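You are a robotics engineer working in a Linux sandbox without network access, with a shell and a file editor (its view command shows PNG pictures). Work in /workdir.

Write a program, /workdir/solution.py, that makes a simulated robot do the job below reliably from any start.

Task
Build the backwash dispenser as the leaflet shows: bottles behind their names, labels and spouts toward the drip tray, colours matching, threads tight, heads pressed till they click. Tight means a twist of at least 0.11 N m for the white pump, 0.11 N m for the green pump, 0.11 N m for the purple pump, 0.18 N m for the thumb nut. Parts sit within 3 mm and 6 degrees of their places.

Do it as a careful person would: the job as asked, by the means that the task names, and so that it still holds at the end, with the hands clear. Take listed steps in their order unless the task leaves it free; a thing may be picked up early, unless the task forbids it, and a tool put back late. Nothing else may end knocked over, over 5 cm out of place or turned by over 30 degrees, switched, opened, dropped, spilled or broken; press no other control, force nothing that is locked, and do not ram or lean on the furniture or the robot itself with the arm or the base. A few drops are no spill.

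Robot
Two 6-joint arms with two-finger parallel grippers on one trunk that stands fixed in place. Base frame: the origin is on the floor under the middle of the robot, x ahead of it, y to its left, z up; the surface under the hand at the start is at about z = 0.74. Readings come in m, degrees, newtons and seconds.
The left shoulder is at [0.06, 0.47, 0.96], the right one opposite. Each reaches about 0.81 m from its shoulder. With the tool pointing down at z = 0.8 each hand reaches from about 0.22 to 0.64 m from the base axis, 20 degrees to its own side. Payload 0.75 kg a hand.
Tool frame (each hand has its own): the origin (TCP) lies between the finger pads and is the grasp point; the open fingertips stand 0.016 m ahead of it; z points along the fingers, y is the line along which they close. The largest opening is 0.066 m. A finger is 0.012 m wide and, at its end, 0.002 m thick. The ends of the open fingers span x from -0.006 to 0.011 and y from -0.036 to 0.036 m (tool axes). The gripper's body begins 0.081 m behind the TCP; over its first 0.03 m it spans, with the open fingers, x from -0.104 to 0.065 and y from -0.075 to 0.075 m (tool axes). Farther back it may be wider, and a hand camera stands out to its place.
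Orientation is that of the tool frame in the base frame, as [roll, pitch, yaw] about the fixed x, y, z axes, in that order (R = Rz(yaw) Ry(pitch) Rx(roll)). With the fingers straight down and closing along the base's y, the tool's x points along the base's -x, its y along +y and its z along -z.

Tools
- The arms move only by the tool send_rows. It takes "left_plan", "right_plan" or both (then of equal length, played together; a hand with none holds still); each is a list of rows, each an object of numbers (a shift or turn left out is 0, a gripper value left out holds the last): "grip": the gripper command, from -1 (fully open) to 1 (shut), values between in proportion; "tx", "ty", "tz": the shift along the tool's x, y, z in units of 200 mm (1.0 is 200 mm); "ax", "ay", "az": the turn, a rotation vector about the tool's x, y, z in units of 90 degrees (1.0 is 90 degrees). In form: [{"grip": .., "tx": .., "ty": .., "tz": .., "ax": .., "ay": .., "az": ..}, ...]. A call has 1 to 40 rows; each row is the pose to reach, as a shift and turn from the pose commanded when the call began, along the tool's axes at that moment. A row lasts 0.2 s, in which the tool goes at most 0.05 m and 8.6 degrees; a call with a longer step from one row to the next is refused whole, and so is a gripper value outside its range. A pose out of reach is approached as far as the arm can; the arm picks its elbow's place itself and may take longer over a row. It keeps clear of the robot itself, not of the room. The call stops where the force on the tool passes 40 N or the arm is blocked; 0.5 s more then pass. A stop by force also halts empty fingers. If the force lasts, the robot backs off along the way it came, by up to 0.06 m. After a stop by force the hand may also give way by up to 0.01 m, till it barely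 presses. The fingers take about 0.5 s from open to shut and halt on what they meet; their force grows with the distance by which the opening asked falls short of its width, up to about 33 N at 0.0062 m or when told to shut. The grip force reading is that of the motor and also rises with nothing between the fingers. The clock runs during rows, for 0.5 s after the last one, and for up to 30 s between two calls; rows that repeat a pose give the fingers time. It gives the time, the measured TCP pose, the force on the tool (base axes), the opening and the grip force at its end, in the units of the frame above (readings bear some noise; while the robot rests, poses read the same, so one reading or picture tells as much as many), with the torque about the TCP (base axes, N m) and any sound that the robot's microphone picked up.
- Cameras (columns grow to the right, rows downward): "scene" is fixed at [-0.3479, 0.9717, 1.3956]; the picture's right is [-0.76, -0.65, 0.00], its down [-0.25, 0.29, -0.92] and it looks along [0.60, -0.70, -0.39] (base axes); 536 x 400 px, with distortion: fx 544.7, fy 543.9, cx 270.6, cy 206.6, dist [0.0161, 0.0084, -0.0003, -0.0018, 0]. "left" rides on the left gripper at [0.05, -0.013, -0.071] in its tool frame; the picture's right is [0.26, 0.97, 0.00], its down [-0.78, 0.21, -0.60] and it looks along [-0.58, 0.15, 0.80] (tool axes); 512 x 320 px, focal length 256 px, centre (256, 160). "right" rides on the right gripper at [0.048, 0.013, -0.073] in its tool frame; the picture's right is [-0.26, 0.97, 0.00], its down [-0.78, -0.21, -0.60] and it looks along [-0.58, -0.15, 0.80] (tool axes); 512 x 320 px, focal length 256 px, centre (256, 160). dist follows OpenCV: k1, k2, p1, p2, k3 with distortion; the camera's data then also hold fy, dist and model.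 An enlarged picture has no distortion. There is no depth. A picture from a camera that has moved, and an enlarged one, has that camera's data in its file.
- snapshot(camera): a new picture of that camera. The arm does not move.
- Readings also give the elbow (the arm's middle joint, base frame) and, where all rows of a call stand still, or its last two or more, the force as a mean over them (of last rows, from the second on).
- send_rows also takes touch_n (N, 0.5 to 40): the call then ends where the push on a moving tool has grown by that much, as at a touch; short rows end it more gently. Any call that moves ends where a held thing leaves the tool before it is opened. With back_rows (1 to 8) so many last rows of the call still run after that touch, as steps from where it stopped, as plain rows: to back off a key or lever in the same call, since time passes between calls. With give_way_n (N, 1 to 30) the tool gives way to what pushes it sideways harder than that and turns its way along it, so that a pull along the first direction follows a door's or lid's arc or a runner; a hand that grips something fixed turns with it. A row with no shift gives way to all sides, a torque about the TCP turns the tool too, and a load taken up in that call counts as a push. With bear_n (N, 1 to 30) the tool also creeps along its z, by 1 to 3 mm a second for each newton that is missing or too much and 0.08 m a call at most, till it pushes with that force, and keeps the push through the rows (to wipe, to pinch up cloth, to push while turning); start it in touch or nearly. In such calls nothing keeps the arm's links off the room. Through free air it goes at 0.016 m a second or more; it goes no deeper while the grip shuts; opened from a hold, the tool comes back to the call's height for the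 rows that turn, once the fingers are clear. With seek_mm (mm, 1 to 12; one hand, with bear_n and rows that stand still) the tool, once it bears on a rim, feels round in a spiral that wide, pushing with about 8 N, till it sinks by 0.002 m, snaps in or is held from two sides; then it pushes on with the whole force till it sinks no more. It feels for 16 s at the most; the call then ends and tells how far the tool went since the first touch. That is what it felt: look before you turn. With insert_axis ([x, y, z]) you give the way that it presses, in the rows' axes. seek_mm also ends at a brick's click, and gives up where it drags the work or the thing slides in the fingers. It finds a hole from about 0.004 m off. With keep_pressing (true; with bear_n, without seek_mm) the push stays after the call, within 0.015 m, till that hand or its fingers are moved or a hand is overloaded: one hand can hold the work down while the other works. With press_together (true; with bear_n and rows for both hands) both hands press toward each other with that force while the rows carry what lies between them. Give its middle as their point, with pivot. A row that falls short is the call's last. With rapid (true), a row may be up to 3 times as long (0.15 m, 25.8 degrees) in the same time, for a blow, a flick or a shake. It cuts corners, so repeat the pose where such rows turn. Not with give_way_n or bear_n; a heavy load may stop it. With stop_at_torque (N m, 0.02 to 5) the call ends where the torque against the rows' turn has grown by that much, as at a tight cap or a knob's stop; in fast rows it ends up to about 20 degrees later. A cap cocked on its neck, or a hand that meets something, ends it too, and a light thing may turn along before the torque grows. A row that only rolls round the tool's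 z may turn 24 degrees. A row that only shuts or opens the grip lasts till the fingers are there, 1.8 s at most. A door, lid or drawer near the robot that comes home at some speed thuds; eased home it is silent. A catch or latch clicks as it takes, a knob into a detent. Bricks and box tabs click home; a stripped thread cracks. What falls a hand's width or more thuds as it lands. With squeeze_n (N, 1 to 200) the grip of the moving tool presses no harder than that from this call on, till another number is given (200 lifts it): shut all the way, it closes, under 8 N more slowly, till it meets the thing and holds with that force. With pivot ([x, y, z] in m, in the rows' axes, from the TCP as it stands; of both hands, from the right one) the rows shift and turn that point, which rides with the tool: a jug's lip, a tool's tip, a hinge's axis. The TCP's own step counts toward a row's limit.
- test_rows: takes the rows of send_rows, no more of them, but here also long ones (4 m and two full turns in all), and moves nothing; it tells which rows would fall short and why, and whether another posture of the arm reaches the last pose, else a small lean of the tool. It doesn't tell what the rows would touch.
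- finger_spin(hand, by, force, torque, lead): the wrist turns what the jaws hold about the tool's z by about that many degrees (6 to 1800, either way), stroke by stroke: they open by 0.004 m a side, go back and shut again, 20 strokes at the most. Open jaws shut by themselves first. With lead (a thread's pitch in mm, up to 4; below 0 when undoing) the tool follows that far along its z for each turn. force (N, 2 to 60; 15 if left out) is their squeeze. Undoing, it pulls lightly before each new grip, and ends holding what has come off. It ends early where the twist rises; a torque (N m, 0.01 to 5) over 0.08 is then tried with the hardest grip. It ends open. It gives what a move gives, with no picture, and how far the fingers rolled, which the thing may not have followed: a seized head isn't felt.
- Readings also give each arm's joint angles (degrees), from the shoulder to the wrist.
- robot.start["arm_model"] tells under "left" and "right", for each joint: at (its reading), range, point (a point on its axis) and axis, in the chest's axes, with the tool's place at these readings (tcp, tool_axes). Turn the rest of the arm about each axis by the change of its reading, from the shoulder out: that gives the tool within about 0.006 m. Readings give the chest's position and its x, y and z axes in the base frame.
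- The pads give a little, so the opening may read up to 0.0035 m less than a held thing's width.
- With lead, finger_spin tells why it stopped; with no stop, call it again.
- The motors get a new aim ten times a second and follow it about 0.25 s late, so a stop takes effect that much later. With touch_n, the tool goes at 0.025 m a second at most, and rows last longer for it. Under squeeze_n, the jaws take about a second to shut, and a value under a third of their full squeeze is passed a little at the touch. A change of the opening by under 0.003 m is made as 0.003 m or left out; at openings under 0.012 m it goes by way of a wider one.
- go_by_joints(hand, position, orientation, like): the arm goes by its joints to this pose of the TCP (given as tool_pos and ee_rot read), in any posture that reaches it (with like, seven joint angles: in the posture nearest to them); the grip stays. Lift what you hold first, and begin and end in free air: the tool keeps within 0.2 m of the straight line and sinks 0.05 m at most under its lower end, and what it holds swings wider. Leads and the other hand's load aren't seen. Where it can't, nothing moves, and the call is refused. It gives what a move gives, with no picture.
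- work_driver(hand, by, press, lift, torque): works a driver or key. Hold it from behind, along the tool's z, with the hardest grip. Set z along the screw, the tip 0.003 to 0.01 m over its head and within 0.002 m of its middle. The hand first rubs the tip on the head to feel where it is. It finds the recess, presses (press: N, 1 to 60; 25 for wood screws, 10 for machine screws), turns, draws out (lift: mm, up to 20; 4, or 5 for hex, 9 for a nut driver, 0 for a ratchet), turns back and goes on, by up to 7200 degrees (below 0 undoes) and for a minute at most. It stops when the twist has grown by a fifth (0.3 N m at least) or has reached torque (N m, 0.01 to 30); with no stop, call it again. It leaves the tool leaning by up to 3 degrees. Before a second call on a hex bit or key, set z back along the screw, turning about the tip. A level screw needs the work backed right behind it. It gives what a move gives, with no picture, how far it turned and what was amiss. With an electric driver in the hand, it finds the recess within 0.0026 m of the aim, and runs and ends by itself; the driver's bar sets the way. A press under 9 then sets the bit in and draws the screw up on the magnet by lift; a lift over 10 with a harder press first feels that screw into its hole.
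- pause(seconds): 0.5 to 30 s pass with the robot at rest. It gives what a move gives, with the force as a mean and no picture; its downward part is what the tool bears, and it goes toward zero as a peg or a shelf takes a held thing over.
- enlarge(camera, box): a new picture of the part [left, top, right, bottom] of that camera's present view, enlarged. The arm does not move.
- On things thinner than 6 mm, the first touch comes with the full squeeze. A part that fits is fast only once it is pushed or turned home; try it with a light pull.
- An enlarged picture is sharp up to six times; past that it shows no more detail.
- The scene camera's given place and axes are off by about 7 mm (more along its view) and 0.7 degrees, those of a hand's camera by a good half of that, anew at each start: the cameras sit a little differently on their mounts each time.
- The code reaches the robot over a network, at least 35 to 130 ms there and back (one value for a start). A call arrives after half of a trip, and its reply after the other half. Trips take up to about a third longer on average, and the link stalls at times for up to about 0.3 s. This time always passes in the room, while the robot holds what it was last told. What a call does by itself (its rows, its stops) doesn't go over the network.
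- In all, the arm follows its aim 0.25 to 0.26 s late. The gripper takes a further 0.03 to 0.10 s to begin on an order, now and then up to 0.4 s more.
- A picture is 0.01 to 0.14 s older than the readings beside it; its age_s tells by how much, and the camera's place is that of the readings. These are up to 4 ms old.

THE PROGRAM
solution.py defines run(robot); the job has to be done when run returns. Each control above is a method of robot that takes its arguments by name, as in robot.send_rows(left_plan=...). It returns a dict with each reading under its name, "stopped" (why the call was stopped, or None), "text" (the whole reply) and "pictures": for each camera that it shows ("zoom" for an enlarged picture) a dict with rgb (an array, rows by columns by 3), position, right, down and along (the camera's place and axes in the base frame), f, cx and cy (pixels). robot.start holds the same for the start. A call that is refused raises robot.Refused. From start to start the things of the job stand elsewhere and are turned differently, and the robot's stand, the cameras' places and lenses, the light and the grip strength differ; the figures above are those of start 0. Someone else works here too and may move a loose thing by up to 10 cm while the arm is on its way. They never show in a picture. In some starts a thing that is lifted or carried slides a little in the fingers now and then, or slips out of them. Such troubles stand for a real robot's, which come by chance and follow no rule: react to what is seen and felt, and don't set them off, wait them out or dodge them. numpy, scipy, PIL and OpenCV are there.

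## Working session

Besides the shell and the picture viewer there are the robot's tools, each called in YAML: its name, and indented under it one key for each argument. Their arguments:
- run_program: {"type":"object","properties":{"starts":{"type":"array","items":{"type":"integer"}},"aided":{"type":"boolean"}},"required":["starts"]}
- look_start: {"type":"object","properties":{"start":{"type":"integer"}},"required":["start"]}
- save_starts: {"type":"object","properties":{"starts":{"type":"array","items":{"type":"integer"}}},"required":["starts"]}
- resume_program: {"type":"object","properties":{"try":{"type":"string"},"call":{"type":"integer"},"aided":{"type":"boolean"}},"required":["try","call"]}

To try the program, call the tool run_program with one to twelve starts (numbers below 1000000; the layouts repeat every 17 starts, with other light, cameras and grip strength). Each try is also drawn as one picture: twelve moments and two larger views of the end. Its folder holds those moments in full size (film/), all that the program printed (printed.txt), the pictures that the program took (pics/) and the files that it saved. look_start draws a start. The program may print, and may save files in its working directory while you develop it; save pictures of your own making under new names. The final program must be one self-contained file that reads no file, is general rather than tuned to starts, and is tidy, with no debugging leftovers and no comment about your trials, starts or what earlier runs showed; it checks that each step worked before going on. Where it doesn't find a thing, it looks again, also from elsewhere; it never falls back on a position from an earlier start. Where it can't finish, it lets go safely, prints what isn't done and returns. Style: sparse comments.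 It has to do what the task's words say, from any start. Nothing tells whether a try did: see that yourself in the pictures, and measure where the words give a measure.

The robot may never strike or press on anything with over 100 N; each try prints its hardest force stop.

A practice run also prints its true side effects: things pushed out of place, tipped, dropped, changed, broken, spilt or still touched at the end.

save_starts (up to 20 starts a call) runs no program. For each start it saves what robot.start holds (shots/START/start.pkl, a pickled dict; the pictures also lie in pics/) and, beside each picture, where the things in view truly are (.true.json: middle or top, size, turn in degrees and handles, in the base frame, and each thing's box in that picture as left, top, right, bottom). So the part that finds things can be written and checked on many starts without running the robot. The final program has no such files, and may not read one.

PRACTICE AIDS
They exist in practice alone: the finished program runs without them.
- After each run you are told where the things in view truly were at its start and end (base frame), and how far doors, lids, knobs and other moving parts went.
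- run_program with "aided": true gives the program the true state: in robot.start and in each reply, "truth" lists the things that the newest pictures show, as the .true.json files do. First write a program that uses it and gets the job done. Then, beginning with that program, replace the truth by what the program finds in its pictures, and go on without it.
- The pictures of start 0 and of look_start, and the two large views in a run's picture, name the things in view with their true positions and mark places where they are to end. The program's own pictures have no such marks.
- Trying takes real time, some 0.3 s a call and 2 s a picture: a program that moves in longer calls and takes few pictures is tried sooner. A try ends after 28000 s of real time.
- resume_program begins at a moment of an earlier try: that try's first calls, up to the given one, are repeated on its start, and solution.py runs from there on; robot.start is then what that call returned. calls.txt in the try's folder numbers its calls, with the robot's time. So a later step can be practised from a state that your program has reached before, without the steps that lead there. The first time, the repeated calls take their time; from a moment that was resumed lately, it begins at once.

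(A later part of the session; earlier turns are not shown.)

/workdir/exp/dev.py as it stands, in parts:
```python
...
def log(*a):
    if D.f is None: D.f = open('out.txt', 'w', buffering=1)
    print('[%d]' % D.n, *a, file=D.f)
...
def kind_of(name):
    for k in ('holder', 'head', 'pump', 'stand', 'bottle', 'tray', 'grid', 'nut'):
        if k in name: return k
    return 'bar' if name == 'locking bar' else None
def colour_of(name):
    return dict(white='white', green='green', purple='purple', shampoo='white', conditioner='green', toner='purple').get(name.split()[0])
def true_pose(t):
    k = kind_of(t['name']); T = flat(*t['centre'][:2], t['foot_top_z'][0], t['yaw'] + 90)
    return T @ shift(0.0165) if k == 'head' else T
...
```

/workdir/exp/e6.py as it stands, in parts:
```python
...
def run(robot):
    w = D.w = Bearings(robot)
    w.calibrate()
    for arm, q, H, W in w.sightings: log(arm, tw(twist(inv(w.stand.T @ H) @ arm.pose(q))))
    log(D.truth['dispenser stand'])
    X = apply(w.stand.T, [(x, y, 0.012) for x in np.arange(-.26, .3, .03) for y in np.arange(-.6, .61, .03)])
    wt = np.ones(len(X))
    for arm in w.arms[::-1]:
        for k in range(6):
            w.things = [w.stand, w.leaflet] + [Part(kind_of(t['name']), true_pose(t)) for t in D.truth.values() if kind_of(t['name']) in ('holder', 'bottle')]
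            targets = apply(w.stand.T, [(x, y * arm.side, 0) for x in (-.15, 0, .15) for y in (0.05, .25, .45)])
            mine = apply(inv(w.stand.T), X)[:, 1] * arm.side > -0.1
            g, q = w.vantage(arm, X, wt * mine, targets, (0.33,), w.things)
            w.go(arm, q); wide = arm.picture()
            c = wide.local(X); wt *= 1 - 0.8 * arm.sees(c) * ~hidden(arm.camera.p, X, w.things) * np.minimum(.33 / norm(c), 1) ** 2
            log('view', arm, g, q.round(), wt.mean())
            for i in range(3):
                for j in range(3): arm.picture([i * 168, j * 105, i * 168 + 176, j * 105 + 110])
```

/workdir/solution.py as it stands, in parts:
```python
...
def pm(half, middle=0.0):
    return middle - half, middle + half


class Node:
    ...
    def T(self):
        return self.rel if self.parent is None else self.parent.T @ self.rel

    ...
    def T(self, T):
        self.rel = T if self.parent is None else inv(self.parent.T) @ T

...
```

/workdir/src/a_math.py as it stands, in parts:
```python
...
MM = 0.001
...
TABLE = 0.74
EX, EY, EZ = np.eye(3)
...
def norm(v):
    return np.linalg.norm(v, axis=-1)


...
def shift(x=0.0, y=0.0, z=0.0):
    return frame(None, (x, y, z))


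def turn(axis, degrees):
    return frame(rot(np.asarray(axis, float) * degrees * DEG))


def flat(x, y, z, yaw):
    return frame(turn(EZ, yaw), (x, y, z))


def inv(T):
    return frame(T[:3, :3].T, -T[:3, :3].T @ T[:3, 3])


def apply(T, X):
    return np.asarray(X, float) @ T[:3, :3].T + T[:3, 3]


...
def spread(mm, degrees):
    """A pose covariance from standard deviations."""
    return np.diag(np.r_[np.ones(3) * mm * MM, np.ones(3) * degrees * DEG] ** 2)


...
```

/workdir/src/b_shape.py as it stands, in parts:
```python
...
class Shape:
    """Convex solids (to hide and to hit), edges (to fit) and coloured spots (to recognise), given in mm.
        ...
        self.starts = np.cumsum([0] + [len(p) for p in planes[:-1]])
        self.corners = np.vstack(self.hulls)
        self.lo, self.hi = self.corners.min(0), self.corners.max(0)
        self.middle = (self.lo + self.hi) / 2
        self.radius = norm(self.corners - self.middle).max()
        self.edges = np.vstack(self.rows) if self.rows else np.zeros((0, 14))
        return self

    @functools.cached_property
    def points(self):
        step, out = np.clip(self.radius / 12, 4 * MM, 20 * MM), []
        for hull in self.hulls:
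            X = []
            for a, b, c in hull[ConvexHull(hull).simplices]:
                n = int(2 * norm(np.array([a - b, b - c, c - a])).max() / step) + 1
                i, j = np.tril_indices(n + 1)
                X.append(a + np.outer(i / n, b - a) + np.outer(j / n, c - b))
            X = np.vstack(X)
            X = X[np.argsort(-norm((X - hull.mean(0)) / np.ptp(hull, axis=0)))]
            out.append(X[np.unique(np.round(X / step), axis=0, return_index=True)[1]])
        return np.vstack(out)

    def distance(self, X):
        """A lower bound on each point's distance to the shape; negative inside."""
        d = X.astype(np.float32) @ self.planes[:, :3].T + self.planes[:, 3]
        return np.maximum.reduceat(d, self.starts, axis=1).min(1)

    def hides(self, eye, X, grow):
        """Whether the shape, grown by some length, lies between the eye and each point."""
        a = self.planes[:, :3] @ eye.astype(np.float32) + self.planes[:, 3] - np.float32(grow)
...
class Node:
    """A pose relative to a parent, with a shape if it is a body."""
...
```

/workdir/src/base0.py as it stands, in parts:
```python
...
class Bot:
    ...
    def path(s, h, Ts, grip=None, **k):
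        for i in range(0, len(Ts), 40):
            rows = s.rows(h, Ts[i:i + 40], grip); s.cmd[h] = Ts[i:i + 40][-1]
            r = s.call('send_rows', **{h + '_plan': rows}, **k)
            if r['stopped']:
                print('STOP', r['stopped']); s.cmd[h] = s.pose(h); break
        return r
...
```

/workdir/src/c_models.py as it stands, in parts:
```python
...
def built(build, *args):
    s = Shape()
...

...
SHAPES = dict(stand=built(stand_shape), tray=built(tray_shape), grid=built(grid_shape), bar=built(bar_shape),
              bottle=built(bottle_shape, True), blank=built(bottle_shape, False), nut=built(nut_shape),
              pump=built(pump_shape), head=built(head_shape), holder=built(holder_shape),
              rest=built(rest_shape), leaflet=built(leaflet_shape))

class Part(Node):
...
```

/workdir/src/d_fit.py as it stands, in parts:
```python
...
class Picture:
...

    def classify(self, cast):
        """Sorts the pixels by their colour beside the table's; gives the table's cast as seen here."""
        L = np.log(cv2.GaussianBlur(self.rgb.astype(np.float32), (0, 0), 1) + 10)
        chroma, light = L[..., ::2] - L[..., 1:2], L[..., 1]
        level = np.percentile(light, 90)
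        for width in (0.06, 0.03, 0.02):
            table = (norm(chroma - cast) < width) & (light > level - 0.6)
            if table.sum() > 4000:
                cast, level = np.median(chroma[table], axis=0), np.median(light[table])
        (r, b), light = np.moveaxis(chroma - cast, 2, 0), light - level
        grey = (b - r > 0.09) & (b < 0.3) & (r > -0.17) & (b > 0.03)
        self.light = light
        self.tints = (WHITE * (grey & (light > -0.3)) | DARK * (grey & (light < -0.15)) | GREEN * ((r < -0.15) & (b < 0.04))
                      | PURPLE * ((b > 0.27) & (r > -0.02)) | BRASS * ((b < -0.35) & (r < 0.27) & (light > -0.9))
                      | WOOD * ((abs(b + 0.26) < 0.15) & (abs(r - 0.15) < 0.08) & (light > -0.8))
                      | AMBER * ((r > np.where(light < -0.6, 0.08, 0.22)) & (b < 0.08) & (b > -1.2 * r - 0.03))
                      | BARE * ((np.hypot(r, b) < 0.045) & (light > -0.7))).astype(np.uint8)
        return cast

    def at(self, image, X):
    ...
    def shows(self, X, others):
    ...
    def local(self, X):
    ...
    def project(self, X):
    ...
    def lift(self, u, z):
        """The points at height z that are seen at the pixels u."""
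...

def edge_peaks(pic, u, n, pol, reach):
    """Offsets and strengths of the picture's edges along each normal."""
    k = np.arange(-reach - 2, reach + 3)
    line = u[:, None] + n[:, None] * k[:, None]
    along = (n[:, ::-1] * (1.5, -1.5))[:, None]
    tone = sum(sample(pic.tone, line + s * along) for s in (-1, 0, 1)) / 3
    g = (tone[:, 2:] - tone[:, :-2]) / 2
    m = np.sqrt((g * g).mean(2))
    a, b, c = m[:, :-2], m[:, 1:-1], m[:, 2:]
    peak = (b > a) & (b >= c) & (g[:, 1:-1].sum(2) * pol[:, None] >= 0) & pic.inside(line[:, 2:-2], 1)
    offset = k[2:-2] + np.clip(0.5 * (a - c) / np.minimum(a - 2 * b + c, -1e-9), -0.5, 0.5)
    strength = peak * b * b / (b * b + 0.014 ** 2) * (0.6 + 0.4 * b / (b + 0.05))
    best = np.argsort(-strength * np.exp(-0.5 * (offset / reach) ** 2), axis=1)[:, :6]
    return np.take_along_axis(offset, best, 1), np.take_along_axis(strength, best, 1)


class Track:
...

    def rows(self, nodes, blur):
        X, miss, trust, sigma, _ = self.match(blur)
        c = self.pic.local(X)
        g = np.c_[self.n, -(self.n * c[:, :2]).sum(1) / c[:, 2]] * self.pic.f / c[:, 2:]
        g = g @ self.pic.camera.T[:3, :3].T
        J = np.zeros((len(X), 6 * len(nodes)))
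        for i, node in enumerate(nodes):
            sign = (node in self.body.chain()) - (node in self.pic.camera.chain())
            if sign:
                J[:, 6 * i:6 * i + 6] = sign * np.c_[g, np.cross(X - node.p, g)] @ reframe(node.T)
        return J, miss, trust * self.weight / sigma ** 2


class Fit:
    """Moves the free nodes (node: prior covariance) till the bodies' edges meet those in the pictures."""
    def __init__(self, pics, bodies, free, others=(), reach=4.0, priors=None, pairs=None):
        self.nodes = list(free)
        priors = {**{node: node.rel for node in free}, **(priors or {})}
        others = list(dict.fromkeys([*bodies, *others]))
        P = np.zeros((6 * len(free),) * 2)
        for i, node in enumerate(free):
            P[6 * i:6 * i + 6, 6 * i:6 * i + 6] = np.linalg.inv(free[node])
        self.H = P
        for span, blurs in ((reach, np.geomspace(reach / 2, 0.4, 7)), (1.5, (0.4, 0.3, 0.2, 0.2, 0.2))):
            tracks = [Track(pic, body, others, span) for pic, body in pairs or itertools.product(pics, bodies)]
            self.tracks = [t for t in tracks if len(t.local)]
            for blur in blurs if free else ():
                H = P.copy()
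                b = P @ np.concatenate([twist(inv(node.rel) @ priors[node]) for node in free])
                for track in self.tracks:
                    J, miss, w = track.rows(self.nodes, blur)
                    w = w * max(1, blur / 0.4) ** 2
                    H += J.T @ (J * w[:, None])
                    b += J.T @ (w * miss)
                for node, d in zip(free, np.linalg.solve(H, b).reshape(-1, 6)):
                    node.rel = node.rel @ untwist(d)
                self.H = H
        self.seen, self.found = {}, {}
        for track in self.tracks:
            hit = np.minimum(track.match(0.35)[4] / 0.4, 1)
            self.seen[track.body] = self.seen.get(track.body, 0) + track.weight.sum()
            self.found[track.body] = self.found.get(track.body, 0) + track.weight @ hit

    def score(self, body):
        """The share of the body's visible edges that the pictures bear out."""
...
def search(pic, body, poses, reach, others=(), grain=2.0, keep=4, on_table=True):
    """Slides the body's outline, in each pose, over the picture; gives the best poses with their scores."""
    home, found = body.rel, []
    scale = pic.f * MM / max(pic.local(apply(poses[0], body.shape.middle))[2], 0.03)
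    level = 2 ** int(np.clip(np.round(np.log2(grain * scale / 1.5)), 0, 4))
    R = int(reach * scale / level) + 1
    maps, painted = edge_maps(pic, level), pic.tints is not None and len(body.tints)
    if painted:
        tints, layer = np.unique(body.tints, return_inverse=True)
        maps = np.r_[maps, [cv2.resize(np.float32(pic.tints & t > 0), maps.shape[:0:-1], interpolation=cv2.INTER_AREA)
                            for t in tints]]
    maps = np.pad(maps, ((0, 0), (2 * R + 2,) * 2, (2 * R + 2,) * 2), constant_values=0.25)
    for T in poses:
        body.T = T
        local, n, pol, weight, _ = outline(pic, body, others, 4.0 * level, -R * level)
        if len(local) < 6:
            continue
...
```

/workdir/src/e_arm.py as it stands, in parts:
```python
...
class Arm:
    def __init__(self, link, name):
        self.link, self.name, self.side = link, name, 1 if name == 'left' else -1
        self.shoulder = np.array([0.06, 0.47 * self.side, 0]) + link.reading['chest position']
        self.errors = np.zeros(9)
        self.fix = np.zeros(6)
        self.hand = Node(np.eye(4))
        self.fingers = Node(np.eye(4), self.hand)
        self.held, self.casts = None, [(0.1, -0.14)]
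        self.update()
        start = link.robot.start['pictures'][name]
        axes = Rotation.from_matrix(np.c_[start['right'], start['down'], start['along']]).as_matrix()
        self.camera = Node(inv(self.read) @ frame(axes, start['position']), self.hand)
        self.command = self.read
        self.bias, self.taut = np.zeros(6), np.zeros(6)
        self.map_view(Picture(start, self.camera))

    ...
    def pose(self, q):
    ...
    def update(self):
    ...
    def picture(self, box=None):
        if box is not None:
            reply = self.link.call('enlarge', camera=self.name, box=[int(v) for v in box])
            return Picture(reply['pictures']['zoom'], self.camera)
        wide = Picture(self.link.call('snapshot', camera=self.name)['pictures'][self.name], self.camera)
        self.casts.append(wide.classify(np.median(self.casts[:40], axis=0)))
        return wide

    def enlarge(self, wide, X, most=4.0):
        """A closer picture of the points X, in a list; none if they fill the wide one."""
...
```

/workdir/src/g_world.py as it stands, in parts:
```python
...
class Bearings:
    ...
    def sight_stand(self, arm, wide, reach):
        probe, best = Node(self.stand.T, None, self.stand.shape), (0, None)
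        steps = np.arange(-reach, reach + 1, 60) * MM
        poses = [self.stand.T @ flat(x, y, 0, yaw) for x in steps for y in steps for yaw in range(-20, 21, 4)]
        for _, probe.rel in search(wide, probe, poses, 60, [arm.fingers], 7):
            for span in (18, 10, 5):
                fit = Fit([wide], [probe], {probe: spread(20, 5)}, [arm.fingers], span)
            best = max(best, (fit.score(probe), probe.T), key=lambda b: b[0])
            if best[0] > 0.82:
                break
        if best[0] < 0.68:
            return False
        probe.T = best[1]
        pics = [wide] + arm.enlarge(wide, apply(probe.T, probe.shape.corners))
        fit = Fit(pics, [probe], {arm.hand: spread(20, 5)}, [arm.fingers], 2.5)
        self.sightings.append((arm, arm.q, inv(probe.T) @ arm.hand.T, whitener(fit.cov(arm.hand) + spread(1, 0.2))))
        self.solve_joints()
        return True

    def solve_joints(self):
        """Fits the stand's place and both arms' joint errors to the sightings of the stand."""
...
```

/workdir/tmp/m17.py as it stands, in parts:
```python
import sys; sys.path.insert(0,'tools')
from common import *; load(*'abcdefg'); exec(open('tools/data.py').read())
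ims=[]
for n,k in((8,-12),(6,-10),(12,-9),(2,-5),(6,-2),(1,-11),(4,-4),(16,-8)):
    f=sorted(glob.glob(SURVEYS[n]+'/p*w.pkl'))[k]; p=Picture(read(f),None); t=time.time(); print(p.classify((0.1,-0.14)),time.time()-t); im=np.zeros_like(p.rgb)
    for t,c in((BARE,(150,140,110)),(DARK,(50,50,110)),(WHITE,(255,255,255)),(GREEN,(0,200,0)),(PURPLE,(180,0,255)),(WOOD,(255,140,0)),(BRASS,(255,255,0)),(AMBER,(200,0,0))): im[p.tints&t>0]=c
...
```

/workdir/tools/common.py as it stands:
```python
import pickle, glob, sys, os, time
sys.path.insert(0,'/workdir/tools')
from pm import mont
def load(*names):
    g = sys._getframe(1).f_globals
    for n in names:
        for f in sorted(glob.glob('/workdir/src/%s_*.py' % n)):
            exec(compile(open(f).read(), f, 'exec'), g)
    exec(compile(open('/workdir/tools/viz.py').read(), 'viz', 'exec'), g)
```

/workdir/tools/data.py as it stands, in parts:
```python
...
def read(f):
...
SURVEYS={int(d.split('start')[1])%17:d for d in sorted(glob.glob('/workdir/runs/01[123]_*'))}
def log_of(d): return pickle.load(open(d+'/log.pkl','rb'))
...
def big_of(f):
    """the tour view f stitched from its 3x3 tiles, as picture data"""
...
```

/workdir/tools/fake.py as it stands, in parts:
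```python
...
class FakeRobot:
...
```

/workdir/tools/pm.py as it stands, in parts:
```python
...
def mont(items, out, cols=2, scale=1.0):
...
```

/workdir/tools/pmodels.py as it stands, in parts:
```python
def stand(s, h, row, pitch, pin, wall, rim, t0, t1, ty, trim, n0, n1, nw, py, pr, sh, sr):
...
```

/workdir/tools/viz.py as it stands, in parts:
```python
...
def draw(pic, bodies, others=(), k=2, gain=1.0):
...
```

View /workdir/tmp/a.png

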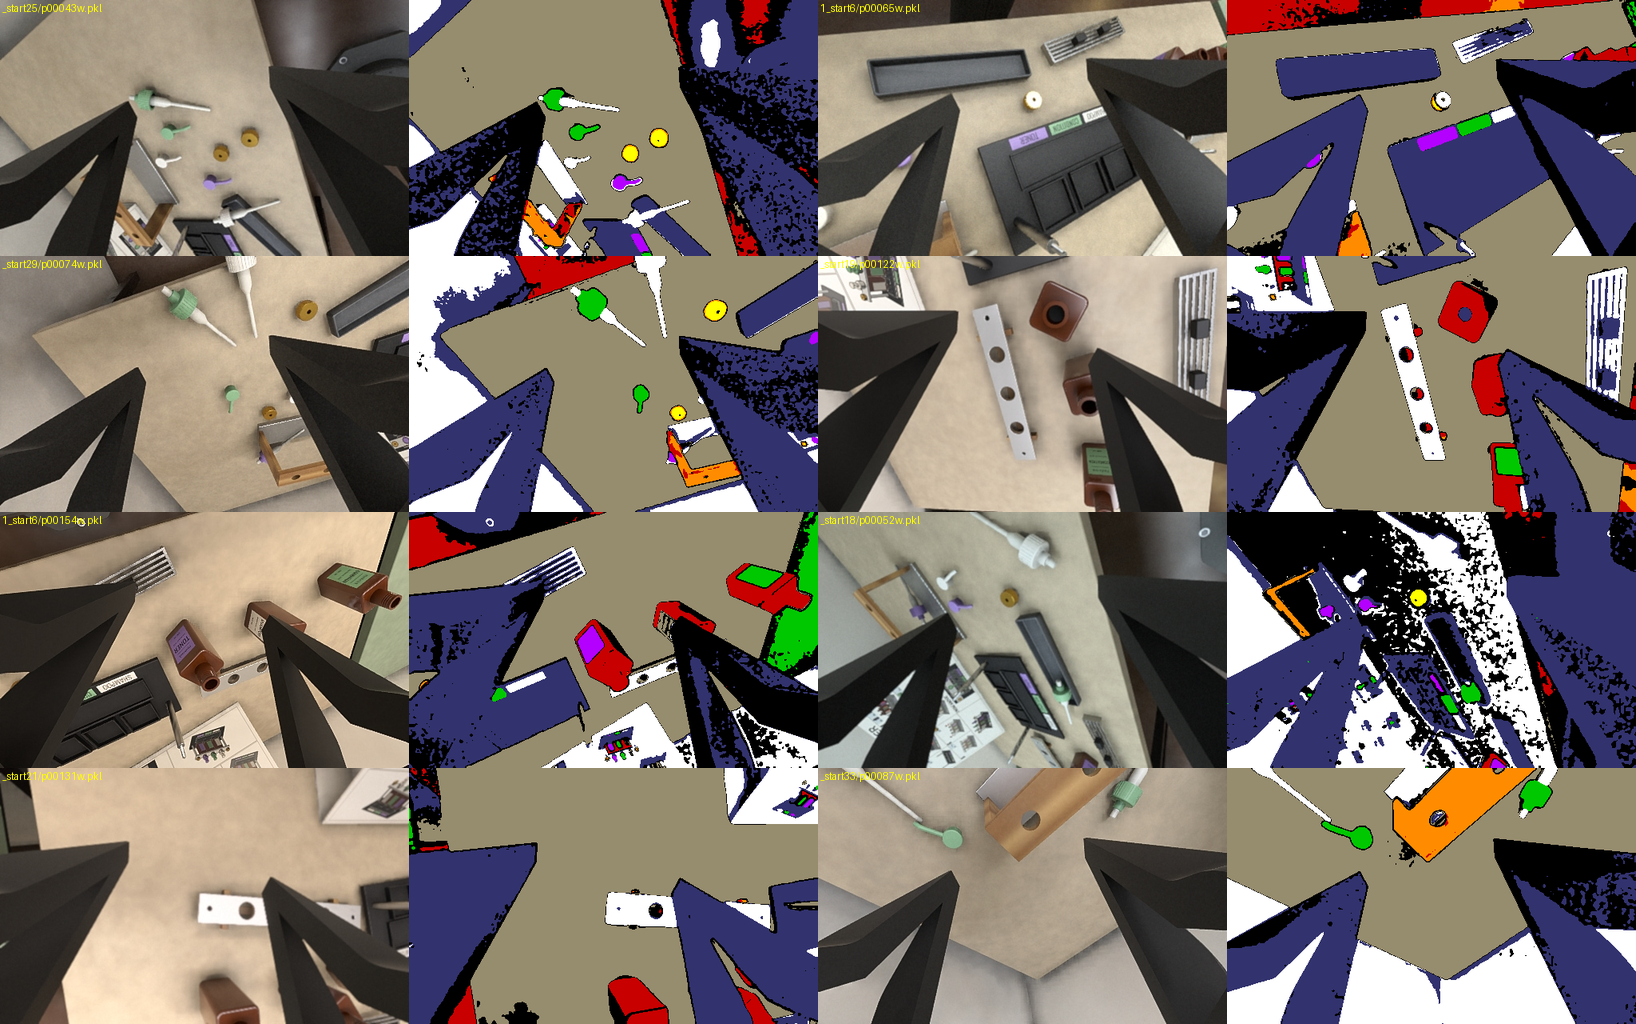

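```bash
cd /workdir && python - <<'E'
s=open('src/d_fit.py').read()
a=s.index("    def classify(self, cast):"); b=s.index("        grey = (b - r")
s=s[:a]+'''    @functools.cached_property
    def hues(self):
        """Red and blue against green, and green itself, as logarithms."""
        L = np.log(cv2.GaussianBlur(self.rgb.astype(np.float32), (0, 0), 1) + 10)
        return np.dstack([L[..., ::2] - L[..., 1:2], L[..., 1]])

    def classify(self, cast):
        """Sorts the pixels by how their colour differs from that of the table."""
        table = np.r_[cast, np.percentile(self.hues[..., 2], 85)]
        bare = (norm(self.hues[..., :2] - cast) < 0.03) & (self.hues[..., 2] > table[2] - 0.6)
        if bare.sum() > 4000:
            table = np.median(self.hues[bare], axis=0)
        r, b, light = np.moveaxis(self.hues - table, 2, 0)
'''+s[b:].replace("        return cast\n","")
open('src/d_fit.py','w').write(s)
s=open('src/e_arm.py').read()
s=s.replace("""        self.casts.append(wide.classify(np.median(self.casts[:40], axis=0)))
""","""        if self.casts:
            wide.classify(np.median(self.casts, axis=0))
""").replace("None, [(0.1, -0.14)]","None, []")
open('src/e_arm.py','w').write(s)
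s=open('src/g_world.py').read()
s=s.replace("""        self.solve_joints()
        return True""","""        around = apply(probe.T, [(x, y, 0) for x in np.arange(-0.2, 0.1, 0.03) for y in np.arange(-0.3, 0.3, 0.03)])
        arm.casts += wide.at(wide.hues[..., :2], around[wide.shows(around, [probe, arm.fingers])]).tolist()
        self.solve_joints()
        return True""")
open('src/g_world.py','w').write(s)
E
cat > src/h_find.py <<'E'


# ---------------------------------------------------------------- finding things

# For each kind: the tint of its bulk, that patch's height, least width and greatest distance from the middle (mm),
# and the step and period of the turns to try.
LOOKS = dict(leaflet=(WHITE, 40, 40, 200, 5, 0), holder=(WOOD, 105, 18, 90, 6, 180), bottle=(AMBER, 70, 25, 45, 10, 90),
             bar=(WHITE, 22, 20, 130, 3, 180), tray=(DARK, 10, 25, 95, 4, 180), grid=(WHITE | DARK, 12, 20, 95, 4, 180),
             pump=(OWN, 20, 13, 16, 6, 360), head=(OWN, 14, 12, 12, 12, 360), nut=(BRASS, 12, 10, 14, 30, 360))
SMALL = ('pump', 'head', 'nut')


def restings(kind):
    """How a thing lies, with its bulk over the origin."""
    if kind == 'pump':
        return [shift(z=z * MM) @ turn(EY, tilt) @ shift(z=-10 * MM) for z, tilt in ((17.5, 83), (18, 92))]
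    return [shift(z=14 * MM * (kind == 'bar'))]


def looseness(part, mm=4.0, degrees=5.0):
    if part.kind == 'pump':
        return spread(mm, (degrees, degrees, 0.01))
    return spread((mm, mm, 0.2), (0.1, 0.1, 0.01 if part.kind == 'nut' else degrees))


def overlap(a, b):
    """How deep two bodies reach into each other, in mm."""
    if norm(a.middle - b.middle) > a.shape.radius + b.shape.radius + 0.01:
        return -10.0
    return -min(u.shape.distance(apply(inv(u.T) @ v.T, v.shape.points)).min() for u, v in ((a, b), (b, a))) / MM


def silhouette(pic, bodies):
    mask = np.zeros(pic.size[::-1], np.uint8)
    for body in bodies:
        for hull in body.shape.hulls:
            X = apply(body.T, hull)
            if pic.local(X)[:, 2].max() > 0:
                cv2.fillConvexPoly(mask, cv2.convexHull(np.clip(pic.project(X), -3e4, 3e4).astype(np.int32)), 1)
    return cv2.dilate(mask, np.ones((7, 7))) > 0


class World(Bearings):
    """Knows where the things are; self.things holds those that are found."""

    def __init__(self, robot):
        super().__init__(robot)
        kinds = ['holder', 'bottle', 'bottle', 'bottle', 'tray', 'grid', 'bar', 'nut', 'nut']
        self.parts = [Part(kind, np.eye(4)) for kind in kinds]
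        self.parts += [Part(kind, np.eye(4), colour) for colour in reversed(TINTS) for kind in ('pump', 'head')]
        self.names = Node(np.eye(4), self.stand, SHAPES['names'])
        self.bench = self.stand.T

    def all(self, kind):
        return [part for part in self.parts if part.kind == kind]

    def missing(self):
        return [part for part in self.parts if part not in self.things]

    def on_bench(self, X, margin=0.0):
        x, y, _ = np.moveaxis(apply(inv(self.bench), X), -1, 0)
        return (x > margin - 0.27) & (x < 0.36 - margin) & (abs(y) < 0.63 - margin)

    def seeds(self, arm, wide, part):
        """Places where the picture shows enough of the part's colour and no known thing accounts for it."""
        tint, height, width, reach = LOOKS[part.kind][:4]
        beneath = ('stand', 'tray', 'holder') if part.kind in SMALL else ()
        known = [arm.fingers, self.names] + [b for b in self.things if b.kind not in beneath]
        X = wide.lift(np.dstack(np.meshgrid(*map(np.arange, wide.size))), TABLE + height * MM)
        mask = (wide.tints & (tint or TINTS[part.colour]) > 0) & ~silhouette(wide, known) & self.on_bench(X, -0.02)
        mask = cv2.morphologyEx(mask.astype(np.uint8), cv2.MORPH_CLOSE, np.ones((5, 5)))
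        thick = 2 * cv2.distanceTransform(np.pad(mask, 1), cv2.DIST_L2, 3)[1:-1, 1:-1] * wide.local(X)[..., 2] / wide.f
        merit = np.where(thick > width * MM, np.minimum(thick / (width * MM), 2.2) + thick, 0)
        if part.colour == 'white':
            merit *= np.exp(2 * wide.light)
        for _ in range(3):
            if merit.max() > 0:
                seed = X.reshape(-1, 3)[merit.argmax()]
                merit[norm(X - seed) < max(1.3 * reach, 25) * MM] = 0
                yield seed

    def likeness(self, wide, part, fit, others):
        """How far the edges and colours bear a part out, and how much of it is in view."""
        others = [b for b in others if b is not part]
        X = apply(part.T, part.shape.spots)
        shown = wide.shows(X, others)
        colours = (wide.at(wide.tints, X) & part.tints > 0)[shown].sum() / max(shown.sum(), 1)
        return fit.score(part), colours, wide.shows(apply(part.T, part.shape.edges[::4, :3]), others).mean()

    def confirm(self, arm, wide, part, seed):
        _, _, _, reach, step, period = LOOKS[part.kind]
        others, hand = self.things + [arm.fingers], arm.hand.rel
        poses = [flat(*seed[:2], TABLE, yaw) @ T for T in restings(part.kind)
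                 for yaw in range(0, period if part.kind != 'nut' else 1, step)]
        found = search(wide, part, poses, reach, others, 2 if part.kind in SMALL else 4, 3)
        found = [(score, T) for score, T in found if score > max(0.3, found[0][0] - 0.08)]
        if not found:
            return False
        pics = arm.enlarge(wide, np.vstack([apply(T, part.shape.corners) for _, T in found])) or [wide]
        results = []
        for score, part.T in found:
            for span in (6, 2.5):
                fit = Fit(pics, [part], {part: looseness(part), arm.hand: spread(2, 0.3)}, others, span, {arm.hand: hand})
            edges, colours, shown = self.likeness(wide, part, fit, others)
            arm.hand.rel = hand
            results.append((edges + 0.3 * colours, part.T, edges, colours, shown, score))
        _, part.T, edges, colours, shown, score = max(results, key=lambda r: r[0])
        self.note = edges, colours, shown, score
        return (edges > 0.62 and colours > 0.55 and shown > 0.55
                and max(overlap(part, b) for b in self.things if b is not self.leaflet) < 7)

    def discover(self, arm, wide):
        failed = set()
        for part in self.missing():
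            if repr(part) not in failed:
                if part.kind == 'bottle':
                    part.shape = SHAPES['blank']
                if any(self.confirm(arm, wide, part, seed) for seed in self.seeds(arm, wide, part)):
                    self.things.append(part)
                else:
                    failed.add(repr(part))
E
python - <<'E'
s=open('/workdir/src/c_models.py').read()
s=s.replace("rest=built(rest_shape),","names=built(Shape.box, (-72, -56), pm(102), (8, 8.5)), rest=built(rest_shape),")
open('/workdir/src/c_models.py','w').write(s)
E
cat >> tools/data.py <<'E'
def replay_calibration(n, cls):
    """a world calibrated from the stored stand views of layout n; also gives those views"""
    d=SURVEYS[n]; w=cls(FakeRobot(n)); ns=[int(l[1:l.index(']')]) for l in open(d+'/out.txt') if 'sight_stand' in l]; views=[]; cache='/workdir/tmp/cal%d.pkl'%n
    for a in w.arms: a.update=lambda a=a: setattr(a.hand,'rel',a.pose(a.q))
    for k in ns:
        z=glob.glob(d+'/p%05dz.pkl'%k); p=read(d+'/p%05dw.pkl'%(k-len(z))); a=w.arms[p['arm']=='right']; views.append(p)
        a.q=p['q']; a.update(); a.camera.rel=p['mount']; a.enlarge=lambda *x:[Picture(read(f),a.camera) for f in z]
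        if not os.path.exists(cache): w.sight_stand(a,Picture(p,a.camera),30 if w.sightings else 120)
        del a.enlarge
    if not os.path.exists(cache): pickle.dump((w.stand.T,[(a.errors,a.casts) for a in w.arms]),open(cache,'wb'))
    w.stand.T,E=pickle.load(open(cache,'rb')); w.bench=w.stand.T
    for a,e in zip(w.arms,E): a.errors,a.casts=e
    return w,views
def stage(w,f):
    """makes the arm's camera show the stored tour view f"""
    p=read(f); a=w.arms[p['arm']=='right']; a.q=p['q']; a.fix=np.zeros(6); a.update(); big=[]
    def call(name,camera,box=None):
        if box is None: return dict(pictures={camera:p})
        if not big: big.append(big_of(f))
        l,t,r,b=box; s=512/(r-l); M=np.array([[s/3,0,(0.5/3-l)*s-.5],[0,s/3,(0.5/3-t)*s-.5]])
        return dict(pictures=dict(zoom=dict(rgb=cv2.warpAffine(cv2.GaussianBlur(big[0]['rgb'],(0,0),max(.3,1.2/s)),M,(512,320),flags=cv2.INTER_CUBIC),f=p['f']*s,cx=(p['cx']-l)*s,cy=(p['cy']-t)*s)))
    w.link.call=call; return a
E
cat > tmp/m18.py <<'E'
import sys; sys.path.insert(0,'tools')
from common import *; load(*'abcdefgh'); exec(open('tools/data.py').read())
rec=[]
for n in map(int,sys.argv[2:]):
    w,_=replay_calibration(n,World); d=SURVEYS[n]; T=list(log_of(d)['truth'].values()); t0=time.time()
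    fixT=w.stand.T@inv(true_pose([t for t in T if 'dispenser stand' in t['name']][0]))
    for t in T:
        if t['name']=='leaflet': w.leaflet.T=fixT@flat(*t['centre'][:2],TABLE,t['yaw']+90)@shift(-.0965)
    def confirm(arm,wide,part,seed):
        w.note=None; ok=World.confirm(w,arm,wide,part,seed)
        if w.note:
            e=min(norm((apply(fixT,t['centre'])-part.middle)[:2]) for t in T if kind_of(t['name'])==part.kind and part.colour in(None,colour_of(t['name'])))/MM
            u=np.clip(wide.project(part.middle).astype(int),60,wide.size-60)
            rec.append((n,repr(part),part.kind,bool(ok),e,np.array(w.note),draw(wide,[part],w.things+[arm.fingers],2)[2*u[1]-120:2*u[1]+120,2*u[0]-120:2*u[0]+120].copy()))
        return ok
    w.confirm=confirm; cnt=[]
    for f in sorted(glob.glob(d+'/p*w.pkl'))[-12:]:
        a=stage(w,f); w.discover(a,a.picture()); cnt.append(len(w.missing()))
    print(n,cnt,w.missing(),'wrong',[(r[1],round(r[4])) for r in rec if r[0]==n and r[3] and r[4]>9],'%.0f s'%(time.time()-t0),flush=True)
    pickle.dump([(b.kind,b.colour,b.T) for b in w.things],open('tmp/things%d.pkl'%n,'wb'))
pickle.dump(rec,open('tmp/rec%s.pkl'%sys.argv[1],'wb'))
E
export OMP_NUM_THREADS=1; python tmp/m18.py a 0 1 2 3 4 5 6 7 8 & python tmp/m18.py b 9 10 11 12 13 14 15 16; wait
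```

```text
9 [7, 7, 6, 6, 5, 5, 3, 2, 1, 1, 1, 1] [purple pump] wrong [] 10 s
0 [8, 7, 7, 7, 6, 5, 1, 1, 1, 0, 0, 0] [] wrong [] 13 s
1 [9, 4, 4, 4, 4, 4, 3, 1, 1, 0, 0, 0] [] wrong [('holder', 28), ('nut', 12), ('purple pump', 13), ('purple head', 13), ('green head', 11), ('white head', 15), ('grid', 11), ('nut', 9), ('white pump', 10)] 10 s
10 [7, 6, 6, 6, 5, 5, 2, 2, 0, 0, 0, 0] [] wrong [('bottle', 120)] 14 s
2 [7, 6, 6, 6, 6, 5, 2, 1, 0, 0, 0, 0] [] wrong [('tray', 18)] 12 s
11 [10, 7, 7, 7, 7, 7, 4, 3, 3, 2, 1, 1] [nut] wrong [('tray', 21), ('holder', 276)] 15 s
3 [10, 7, 5, 5, 5, 4, 2, 2, 2, 1, 0, 0] [] wrong [('tray', 10), ('grid', 20)] 12 s
12 [7, 6, 4, 3, 3, 3, 2, 1, 1, 1, 1, 1] [bottle] wrong [('bar', 33), ('purple pump', 14)] 10 s
4 [9, 8, 5, 5, 5, 5, 2, 1, 1, 0, 0, 0] [] wrong [('tray', 17), ('bottle', 9)] 11 s
13 [9, 6, 5, 5, 5, 5, 2, 1, 0, 0, 0, 0] [] wrong [('tray', 27), ('grid', 69)] 11 s
5 [10, 6, 5, 4, 4, 4, 3, 1, 1, 1, 1, 0] [] wrong [] 12 s
14 [9, 5, 5, 4, 4, 4, 1, 0, 0, 0, 0, 0] [] wrong [('holder', 62), ('tray', 16)] 11 s
15 [11, 5, 5, 5, 5, 4, 3, 1, 1, 0, 0, 0] [] wrong [('grid', 15)] 11 s
6 [9, 8, 6, 6, 6, 5, 4, 4, 2, 2, 1, 0] [] wrong [('tray', 14), ('grid', 11)] 14 s
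16 [9, 6, 6, 5, 5, 5, 4, 1, 1, 0, 0, 0] [] wrong [('holder', 12)] 10 s
7 [8, 6, 5, 5, 5, 5, 1, 0, 0, 0, 0, 0] [] wrong [] 9 s
8 [7, 7, 7, 6, 5, 5, 3, 2, 1, 0, 0, 0] [] wrong [('tray', 10)] 11 s
```

```bash
cd /workdir && cat > tmp/m19.py <<'E'
import sys; sys.path.insert(0,'tools')
from common import *; import numpy as np
np.set_printoptions(precision=2,suppress=True,linewidth=170)
R=sum([pickle.load(open('tmp/rec%s.pkl'%k,'rb')) for k in 'ab'],[])
for k in sorted({r[2] for r in R}):
    g=np.array([r[5] for r in R if r[2]==k and r[4]<10 and r[5][2]>.55]); print(k,len(g),'good min',g.min(0),'p20',np.percentile(g,20,axis=0),'med',np.median(g,0))
    print('     bad',[(round(r[4]),r[5].round(2).tolist()) for r in sorted([r for r in R if r[2]==k and r[4]>16 and r[5][2]>.55 and r[5][1]>.5],key=lambda r:-r[5][0])[:4]])
mont([('%d %s %.0f %s'%(r[0],r[1],r[4],r[5][:3]),r[6]) for r in R if (r[3] and r[4]>13) or (not r[3] and r[4]<10 and r[5][2]>.6)][:28],'tmp/a.png',7)
E
python tmp/m19.py
```

```text
bar 16 good min [0.83 0.88 0.58 0.52] p20 [0.91 1.   0.64 0.59] med [0.95 1.   0.78 0.66]
     bad [(33, [0.68, 1.0, 0.9, 0.58]), (610, [0.4, 0.62, 0.61, 0.43]), (541, [0.36, 0.71, 0.6, 0.41]), (658, [0.32, 0.62, 0.74, 0.45])]
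bottle 51 good min [0.49 0.44 0.58 0.57] p20 [0.91 0.89 0.85 0.73] med [0.95 1.   1.   0.79]
     bad [(120, [0.65, 1.0, 0.56, 0.46]), (16, [0.61, 1.0, 0.85, 0.65]), (31, [0.49, 1.0, 0.61, 0.5]), (327, [0.46, 1.0, 0.63, 0.49])]
grid 12 good min [0.71 0.88 0.58 0.57] p20 [0.92 1.   0.62 0.62] med [0.96 1.   0.77 0.69]
     bad [(69, [0.84, 0.75, 0.64, 0.69]), (20, [0.82, 0.79, 0.98, 0.71]), (688, [0.42, 0.86, 0.98, 0.48]), (603, [0.42, 0.89, 0.69, 0.54])]
head 48 good min [0.76 1.   0.82 0.61] p20 [0.83 1.   1.   0.69] med [0.9  1.   1.   0.73]
     bad [(133, [0.48, 1.0, 0.7, 0.54])]
holder 15 good min [0.56 0.5  0.56 0.45] p20 [0.87 0.84 0.59 0.58] med [0.94 1.   0.83 0.65]
     bad [(28, [0.67, 1.0, 0.75, 0.61]), (276, [0.65, 0.75, 0.82, 0.43]), (62, [0.64, 0.67, 0.6, 0.46]), (62, [0.59, 0.8, 0.57, 0.42])]
nut 33 good min [0.86 0.5  0.68 0.61] p20 [0.91 1.   1.   0.8 ] med [0.93 1.   1.   0.82]
     bad []
pump 48 good min [0.76 0.43 0.57 0.57] p20 [0.87 0.88 0.78 0.66] med [0.91 1.   0.94 0.71]
     bad [(41, [0.55, 1.0, 0.63, 0.52]), (353, [0.49, 0.75, 0.56, 0.44]), (292, [0.46, 0.88, 0.88, 0.61]), (193, [0.46, 0.62, 1.0, 0.56])]
tray 9 good min [0.86 0.8  0.55 0.6 ] p20 [0.87 1.   0.63 0.66] med [0.95 1.   0.79 0.74]
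     bad [(27, [0.86, 1.0, 0.63, 0.68]), (16, [0.86, 1.0, 1.0, 0.69]), (17, [0.81, 1.0, 0.93, 0.8]), (18, [0.79, 0.9, 1.0, 0.7])]
```

View /workdir/tmp/a.png

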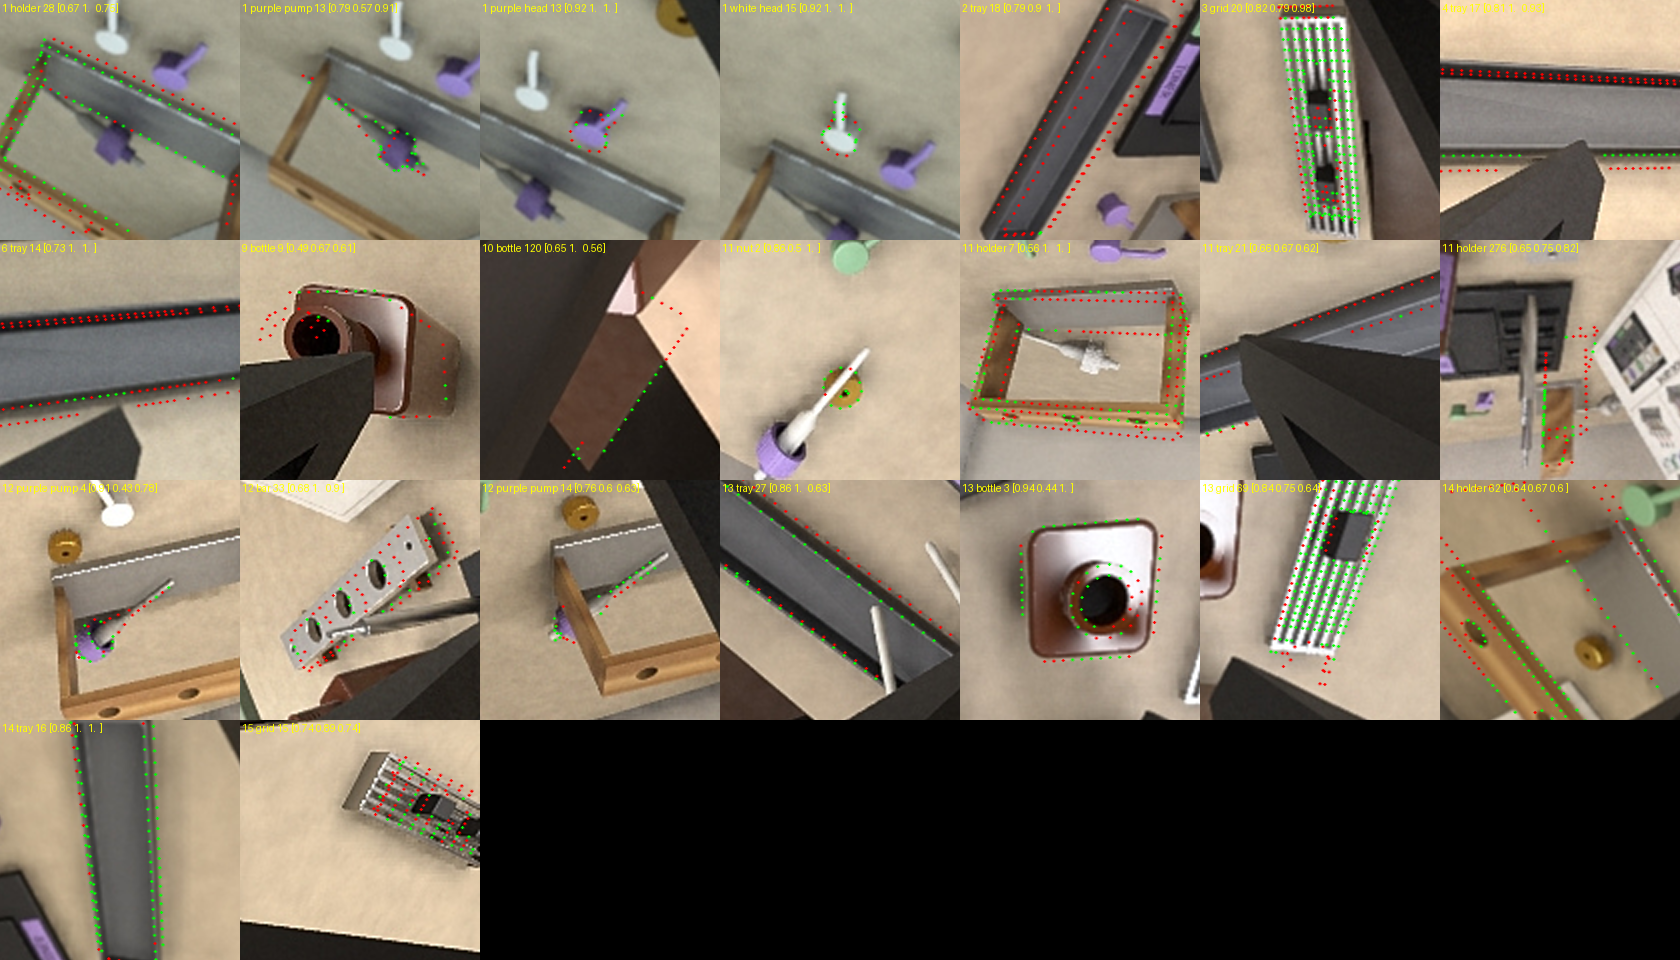

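```bash
cd /workdir && python - <<'E'
s=open('src/d_fit.py').read()
s=s.replace('''def edge_peaks(''','''def balanced(weight, n):
    """Weights under which the short ends of a long thing count nearly as much as its sides."""
    M = np.linalg.inv((n.T * weight) @ n / weight.sum() + 0.07 * np.eye(2))
    even = weight * ((n @ M) * n).sum(1)
    return even * weight.sum() / even.sum()


def edge_peaks(''')
s=s.replace('''    def rows(self, nodes, blur):
''','''    def equations(self, nodes, blur):
        """The normal equations, allowing for each edge being drawn a little off as a whole."""
''')
s=s.replace('''        return J, miss, trust * self.weight / sigma ** 2
''','''        A, w = np.c_[J, miss], 0.4 * trust * self.weight / sigma ** 2 * max(1, blur / 0.4) ** 2
        starts = np.unique(self.curve, return_index=True)[1]
        sums = np.add.reduceat(A * w[:, None], starts)
        slack = np.add.reduceat(w, starts) + 1 / np.hypot(0.15 * self.scale[starts], 0.2) ** 2
        N = (A.T * w) @ A - (sums.T / slack) @ sums
        return N[:-1, :-1], N[:-1, -1]
''')
s=s.replace('''                    J, miss, w = track.rows(self.nodes, blur)
                    w = w * max(1, blur / 0.4) ** 2
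                    H += J.T @ (J * w[:, None])
                    b += J.T @ (w * miss)
''','''                    dH, db = track.equations(self.nodes, blur)
                    H, b = H + dH, b + db
''').replace("H = P.copy()","H = P")
s=s.replace("+ track.weight @ hit","+ balanced(track.weight, track.n) @ hit")
s=s.replace("        if painted:\n            on =","        weight = balanced(weight, n)\n        if painted:\n            on =")
open('src/d_fit.py','w').write(s)
s=open('src/h_find.py').read()
s=s.replace("return (edges > 0.62 and colours > 0.55 and shown > 0.55","return (edges > 0.74 and colours > 0.35 and shown > 0.55")
open('src/h_find.py','w').write(s)
E
export OMP_NUM_THREADS=1; python tmp/m18.py a 0 1 2 3 4 5 6 7 8 & python tmp/m18.py b 9 10 11 12 13 14 15 16; wait; python tmp/m19.py
```

```text
9 [7, 7, 7, 6, 6, 6, 4, 3, 2, 2, 2, 2] [holder, purple pump] wrong [] 11 s
0 [9, 8, 8, 7, 6, 5, 1, 1, 1, 0, 0, 0] [] wrong [('tray', 9)] 13 s
1 [11, 6, 6, 6, 6, 6, 5, 3, 3, 1, 1, 1] [holder] wrong [('nut', 14), ('purple head', 16), ('green head', 15), ('white head', 17), ('tray', 9), ('nut', 10), ('purple pump', 81), ('green pump', 10), ('white pump', 10)] 16 s
10 [9, 8, 8, 7, 6, 6, 4, 4, 1, 1, 1, 1] [tray] wrong [] 19 s
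2 [7, 6, 6, 6, 6, 5, 2, 1, 0, 0, 0, 0] [] wrong [('purple pump', 10)] 11 s
11 [10, 7, 7, 6, 6, 6, 3, 2, 2, 2, 1, 1] [holder] wrong [] 15 s
3 [10, 9, 7, 5, 5, 4, 2, 2, 2, 1, 0, 0] [] wrong [] 11 s
12 [6, 5, 3, 3, 3, 3, 2, 1, 1, 1, 1, 1] [bottle] wrong [] 8 s
13 [9, 6, 5, 5, 5, 5, 2, 1, 0, 0, 0, 0] [] wrong [('tray', 14)] 10 s
4 [9, 9, 6, 6, 6, 6, 3, 2, 2, 1, 1, 0] [] wrong [('tray', 12)] 13 s
14 [9, 6, 6, 5, 4, 4, 1, 0, 0, 0, 0, 0] [] wrong [('tray', 17)] 11 s
5 [10, 6, 5, 4, 4, 4, 3, 1, 1, 1, 1, 0] [] wrong [] 11 s
15 [11, 5, 5, 5, 5, 4, 3, 1, 1, 0, 0, 0] [] wrong [] 9 s
6 [9, 8, 8, 8, 7, 6, 6, 5, 3, 3, 2, 1] [tray] wrong [] 17 s
16 [9, 7, 6, 5, 5, 5, 4, 1, 1, 0, 0, 0] [] wrong [('green head', 11)] 12 s
7 [9, 7, 5, 5, 5, 5, 1, 0, 0, 0, 0, 0] [] wrong [] 12 s
8 [9, 8, 8, 6, 5, 5, 3, 2, 1, 0, 0, 0] [] wrong [] 15 s
bar 18 good min [0.51 0.88 0.58 0.51] p20 [0.91 1.   0.65 0.57] med [0.94 1.   0.78 0.62]
     bad [(70, [0.66, 0.67, 0.97, 0.57]), (523, [0.48, 0.89, 0.77, 0.47]), (351, [0.43, 0.6, 0.9, 0.47]), (657, [0.38, 0.56, 0.8, 0.46])]
bottle 50 good min [0.8  0.44 0.64 0.63] p20 [0.91 0.89 0.85 0.73] med [0.94 1.   1.   0.79]
     bad [(16, [0.57, 1.0, 0.85, 0.63]), (344, [0.52, 1.0, 0.58, 0.47]), (292, [0.52, 1.0, 0.71, 0.53]), (120, [0.45, 1.0, 0.56, 0.44])]
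grid 19 good min [0.71 0.86 0.56 0.51] p20 [0.84 1.   0.63 0.59] med [0.95 1.   0.84 0.65]
     bad [(21, [0.72, 0.79, 0.98, 0.68]), (68, [0.67, 0.75, 0.63, 0.64]), (263, [0.53, 1.0, 0.56, 0.46]), (95, [0.51, 0.75, 0.87, 0.52])]
head 47 good min [0.77 1.   0.89 0.62] p20 [0.84 1.   1.   0.68] med [0.89 1.   1.   0.72]
     bad [(17, [0.91, 1.0, 1.0, 0.67]), (16, [0.9, 1.0, 1.0, 0.74]), (145, [0.55, 1.0, 1.0, 0.65]), (187, [0.52, 1.0, 1.0, 0.65])]
holder 19 good min [0.37 0.5  0.56 0.44] p20 [0.66 0.85 0.58 0.57] med [0.92 1.   0.72 0.65]
     bad [(32, [0.71, 1.0, 0.55, 0.51]), (29, [0.67, 1.0, 0.75, 0.62]), (61, [0.54, 0.67, 0.61, 0.45]), (28, [0.5, 0.75, 1.0, 0.55])]
nut 32 good min [0.84 0.5  0.68 0.63] p20 [0.91 1.   1.   0.79] med [0.93 1.   1.   0.82]
     bad []
pump 54 good min [0.47 0.5  0.62 0.54] p20 [0.85 0.87 0.82 0.63] med [0.91 1.   0.97 0.68]
     bad [(81, [0.75, 1.0, 0.69, 0.53]), (84, [0.58, 1.0, 0.69, 0.53]), (19, [0.54, 0.83, 0.69, 0.56]), (353, [0.51, 0.75, 0.57, 0.44])]
tray 16 good min [0.49 0.9  0.65 0.63] p20 [0.73 1.   0.71 0.71] med [0.82 1.   0.93 0.78]
     bad [(17, [0.76, 1.0, 1.0, 0.65]), (17, [0.7, 0.8, 1.0, 0.72]), (362, [0.69, 0.62, 0.74, 0.77]), (19, [0.54, 1.0, 0.81, 0.6])]
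```

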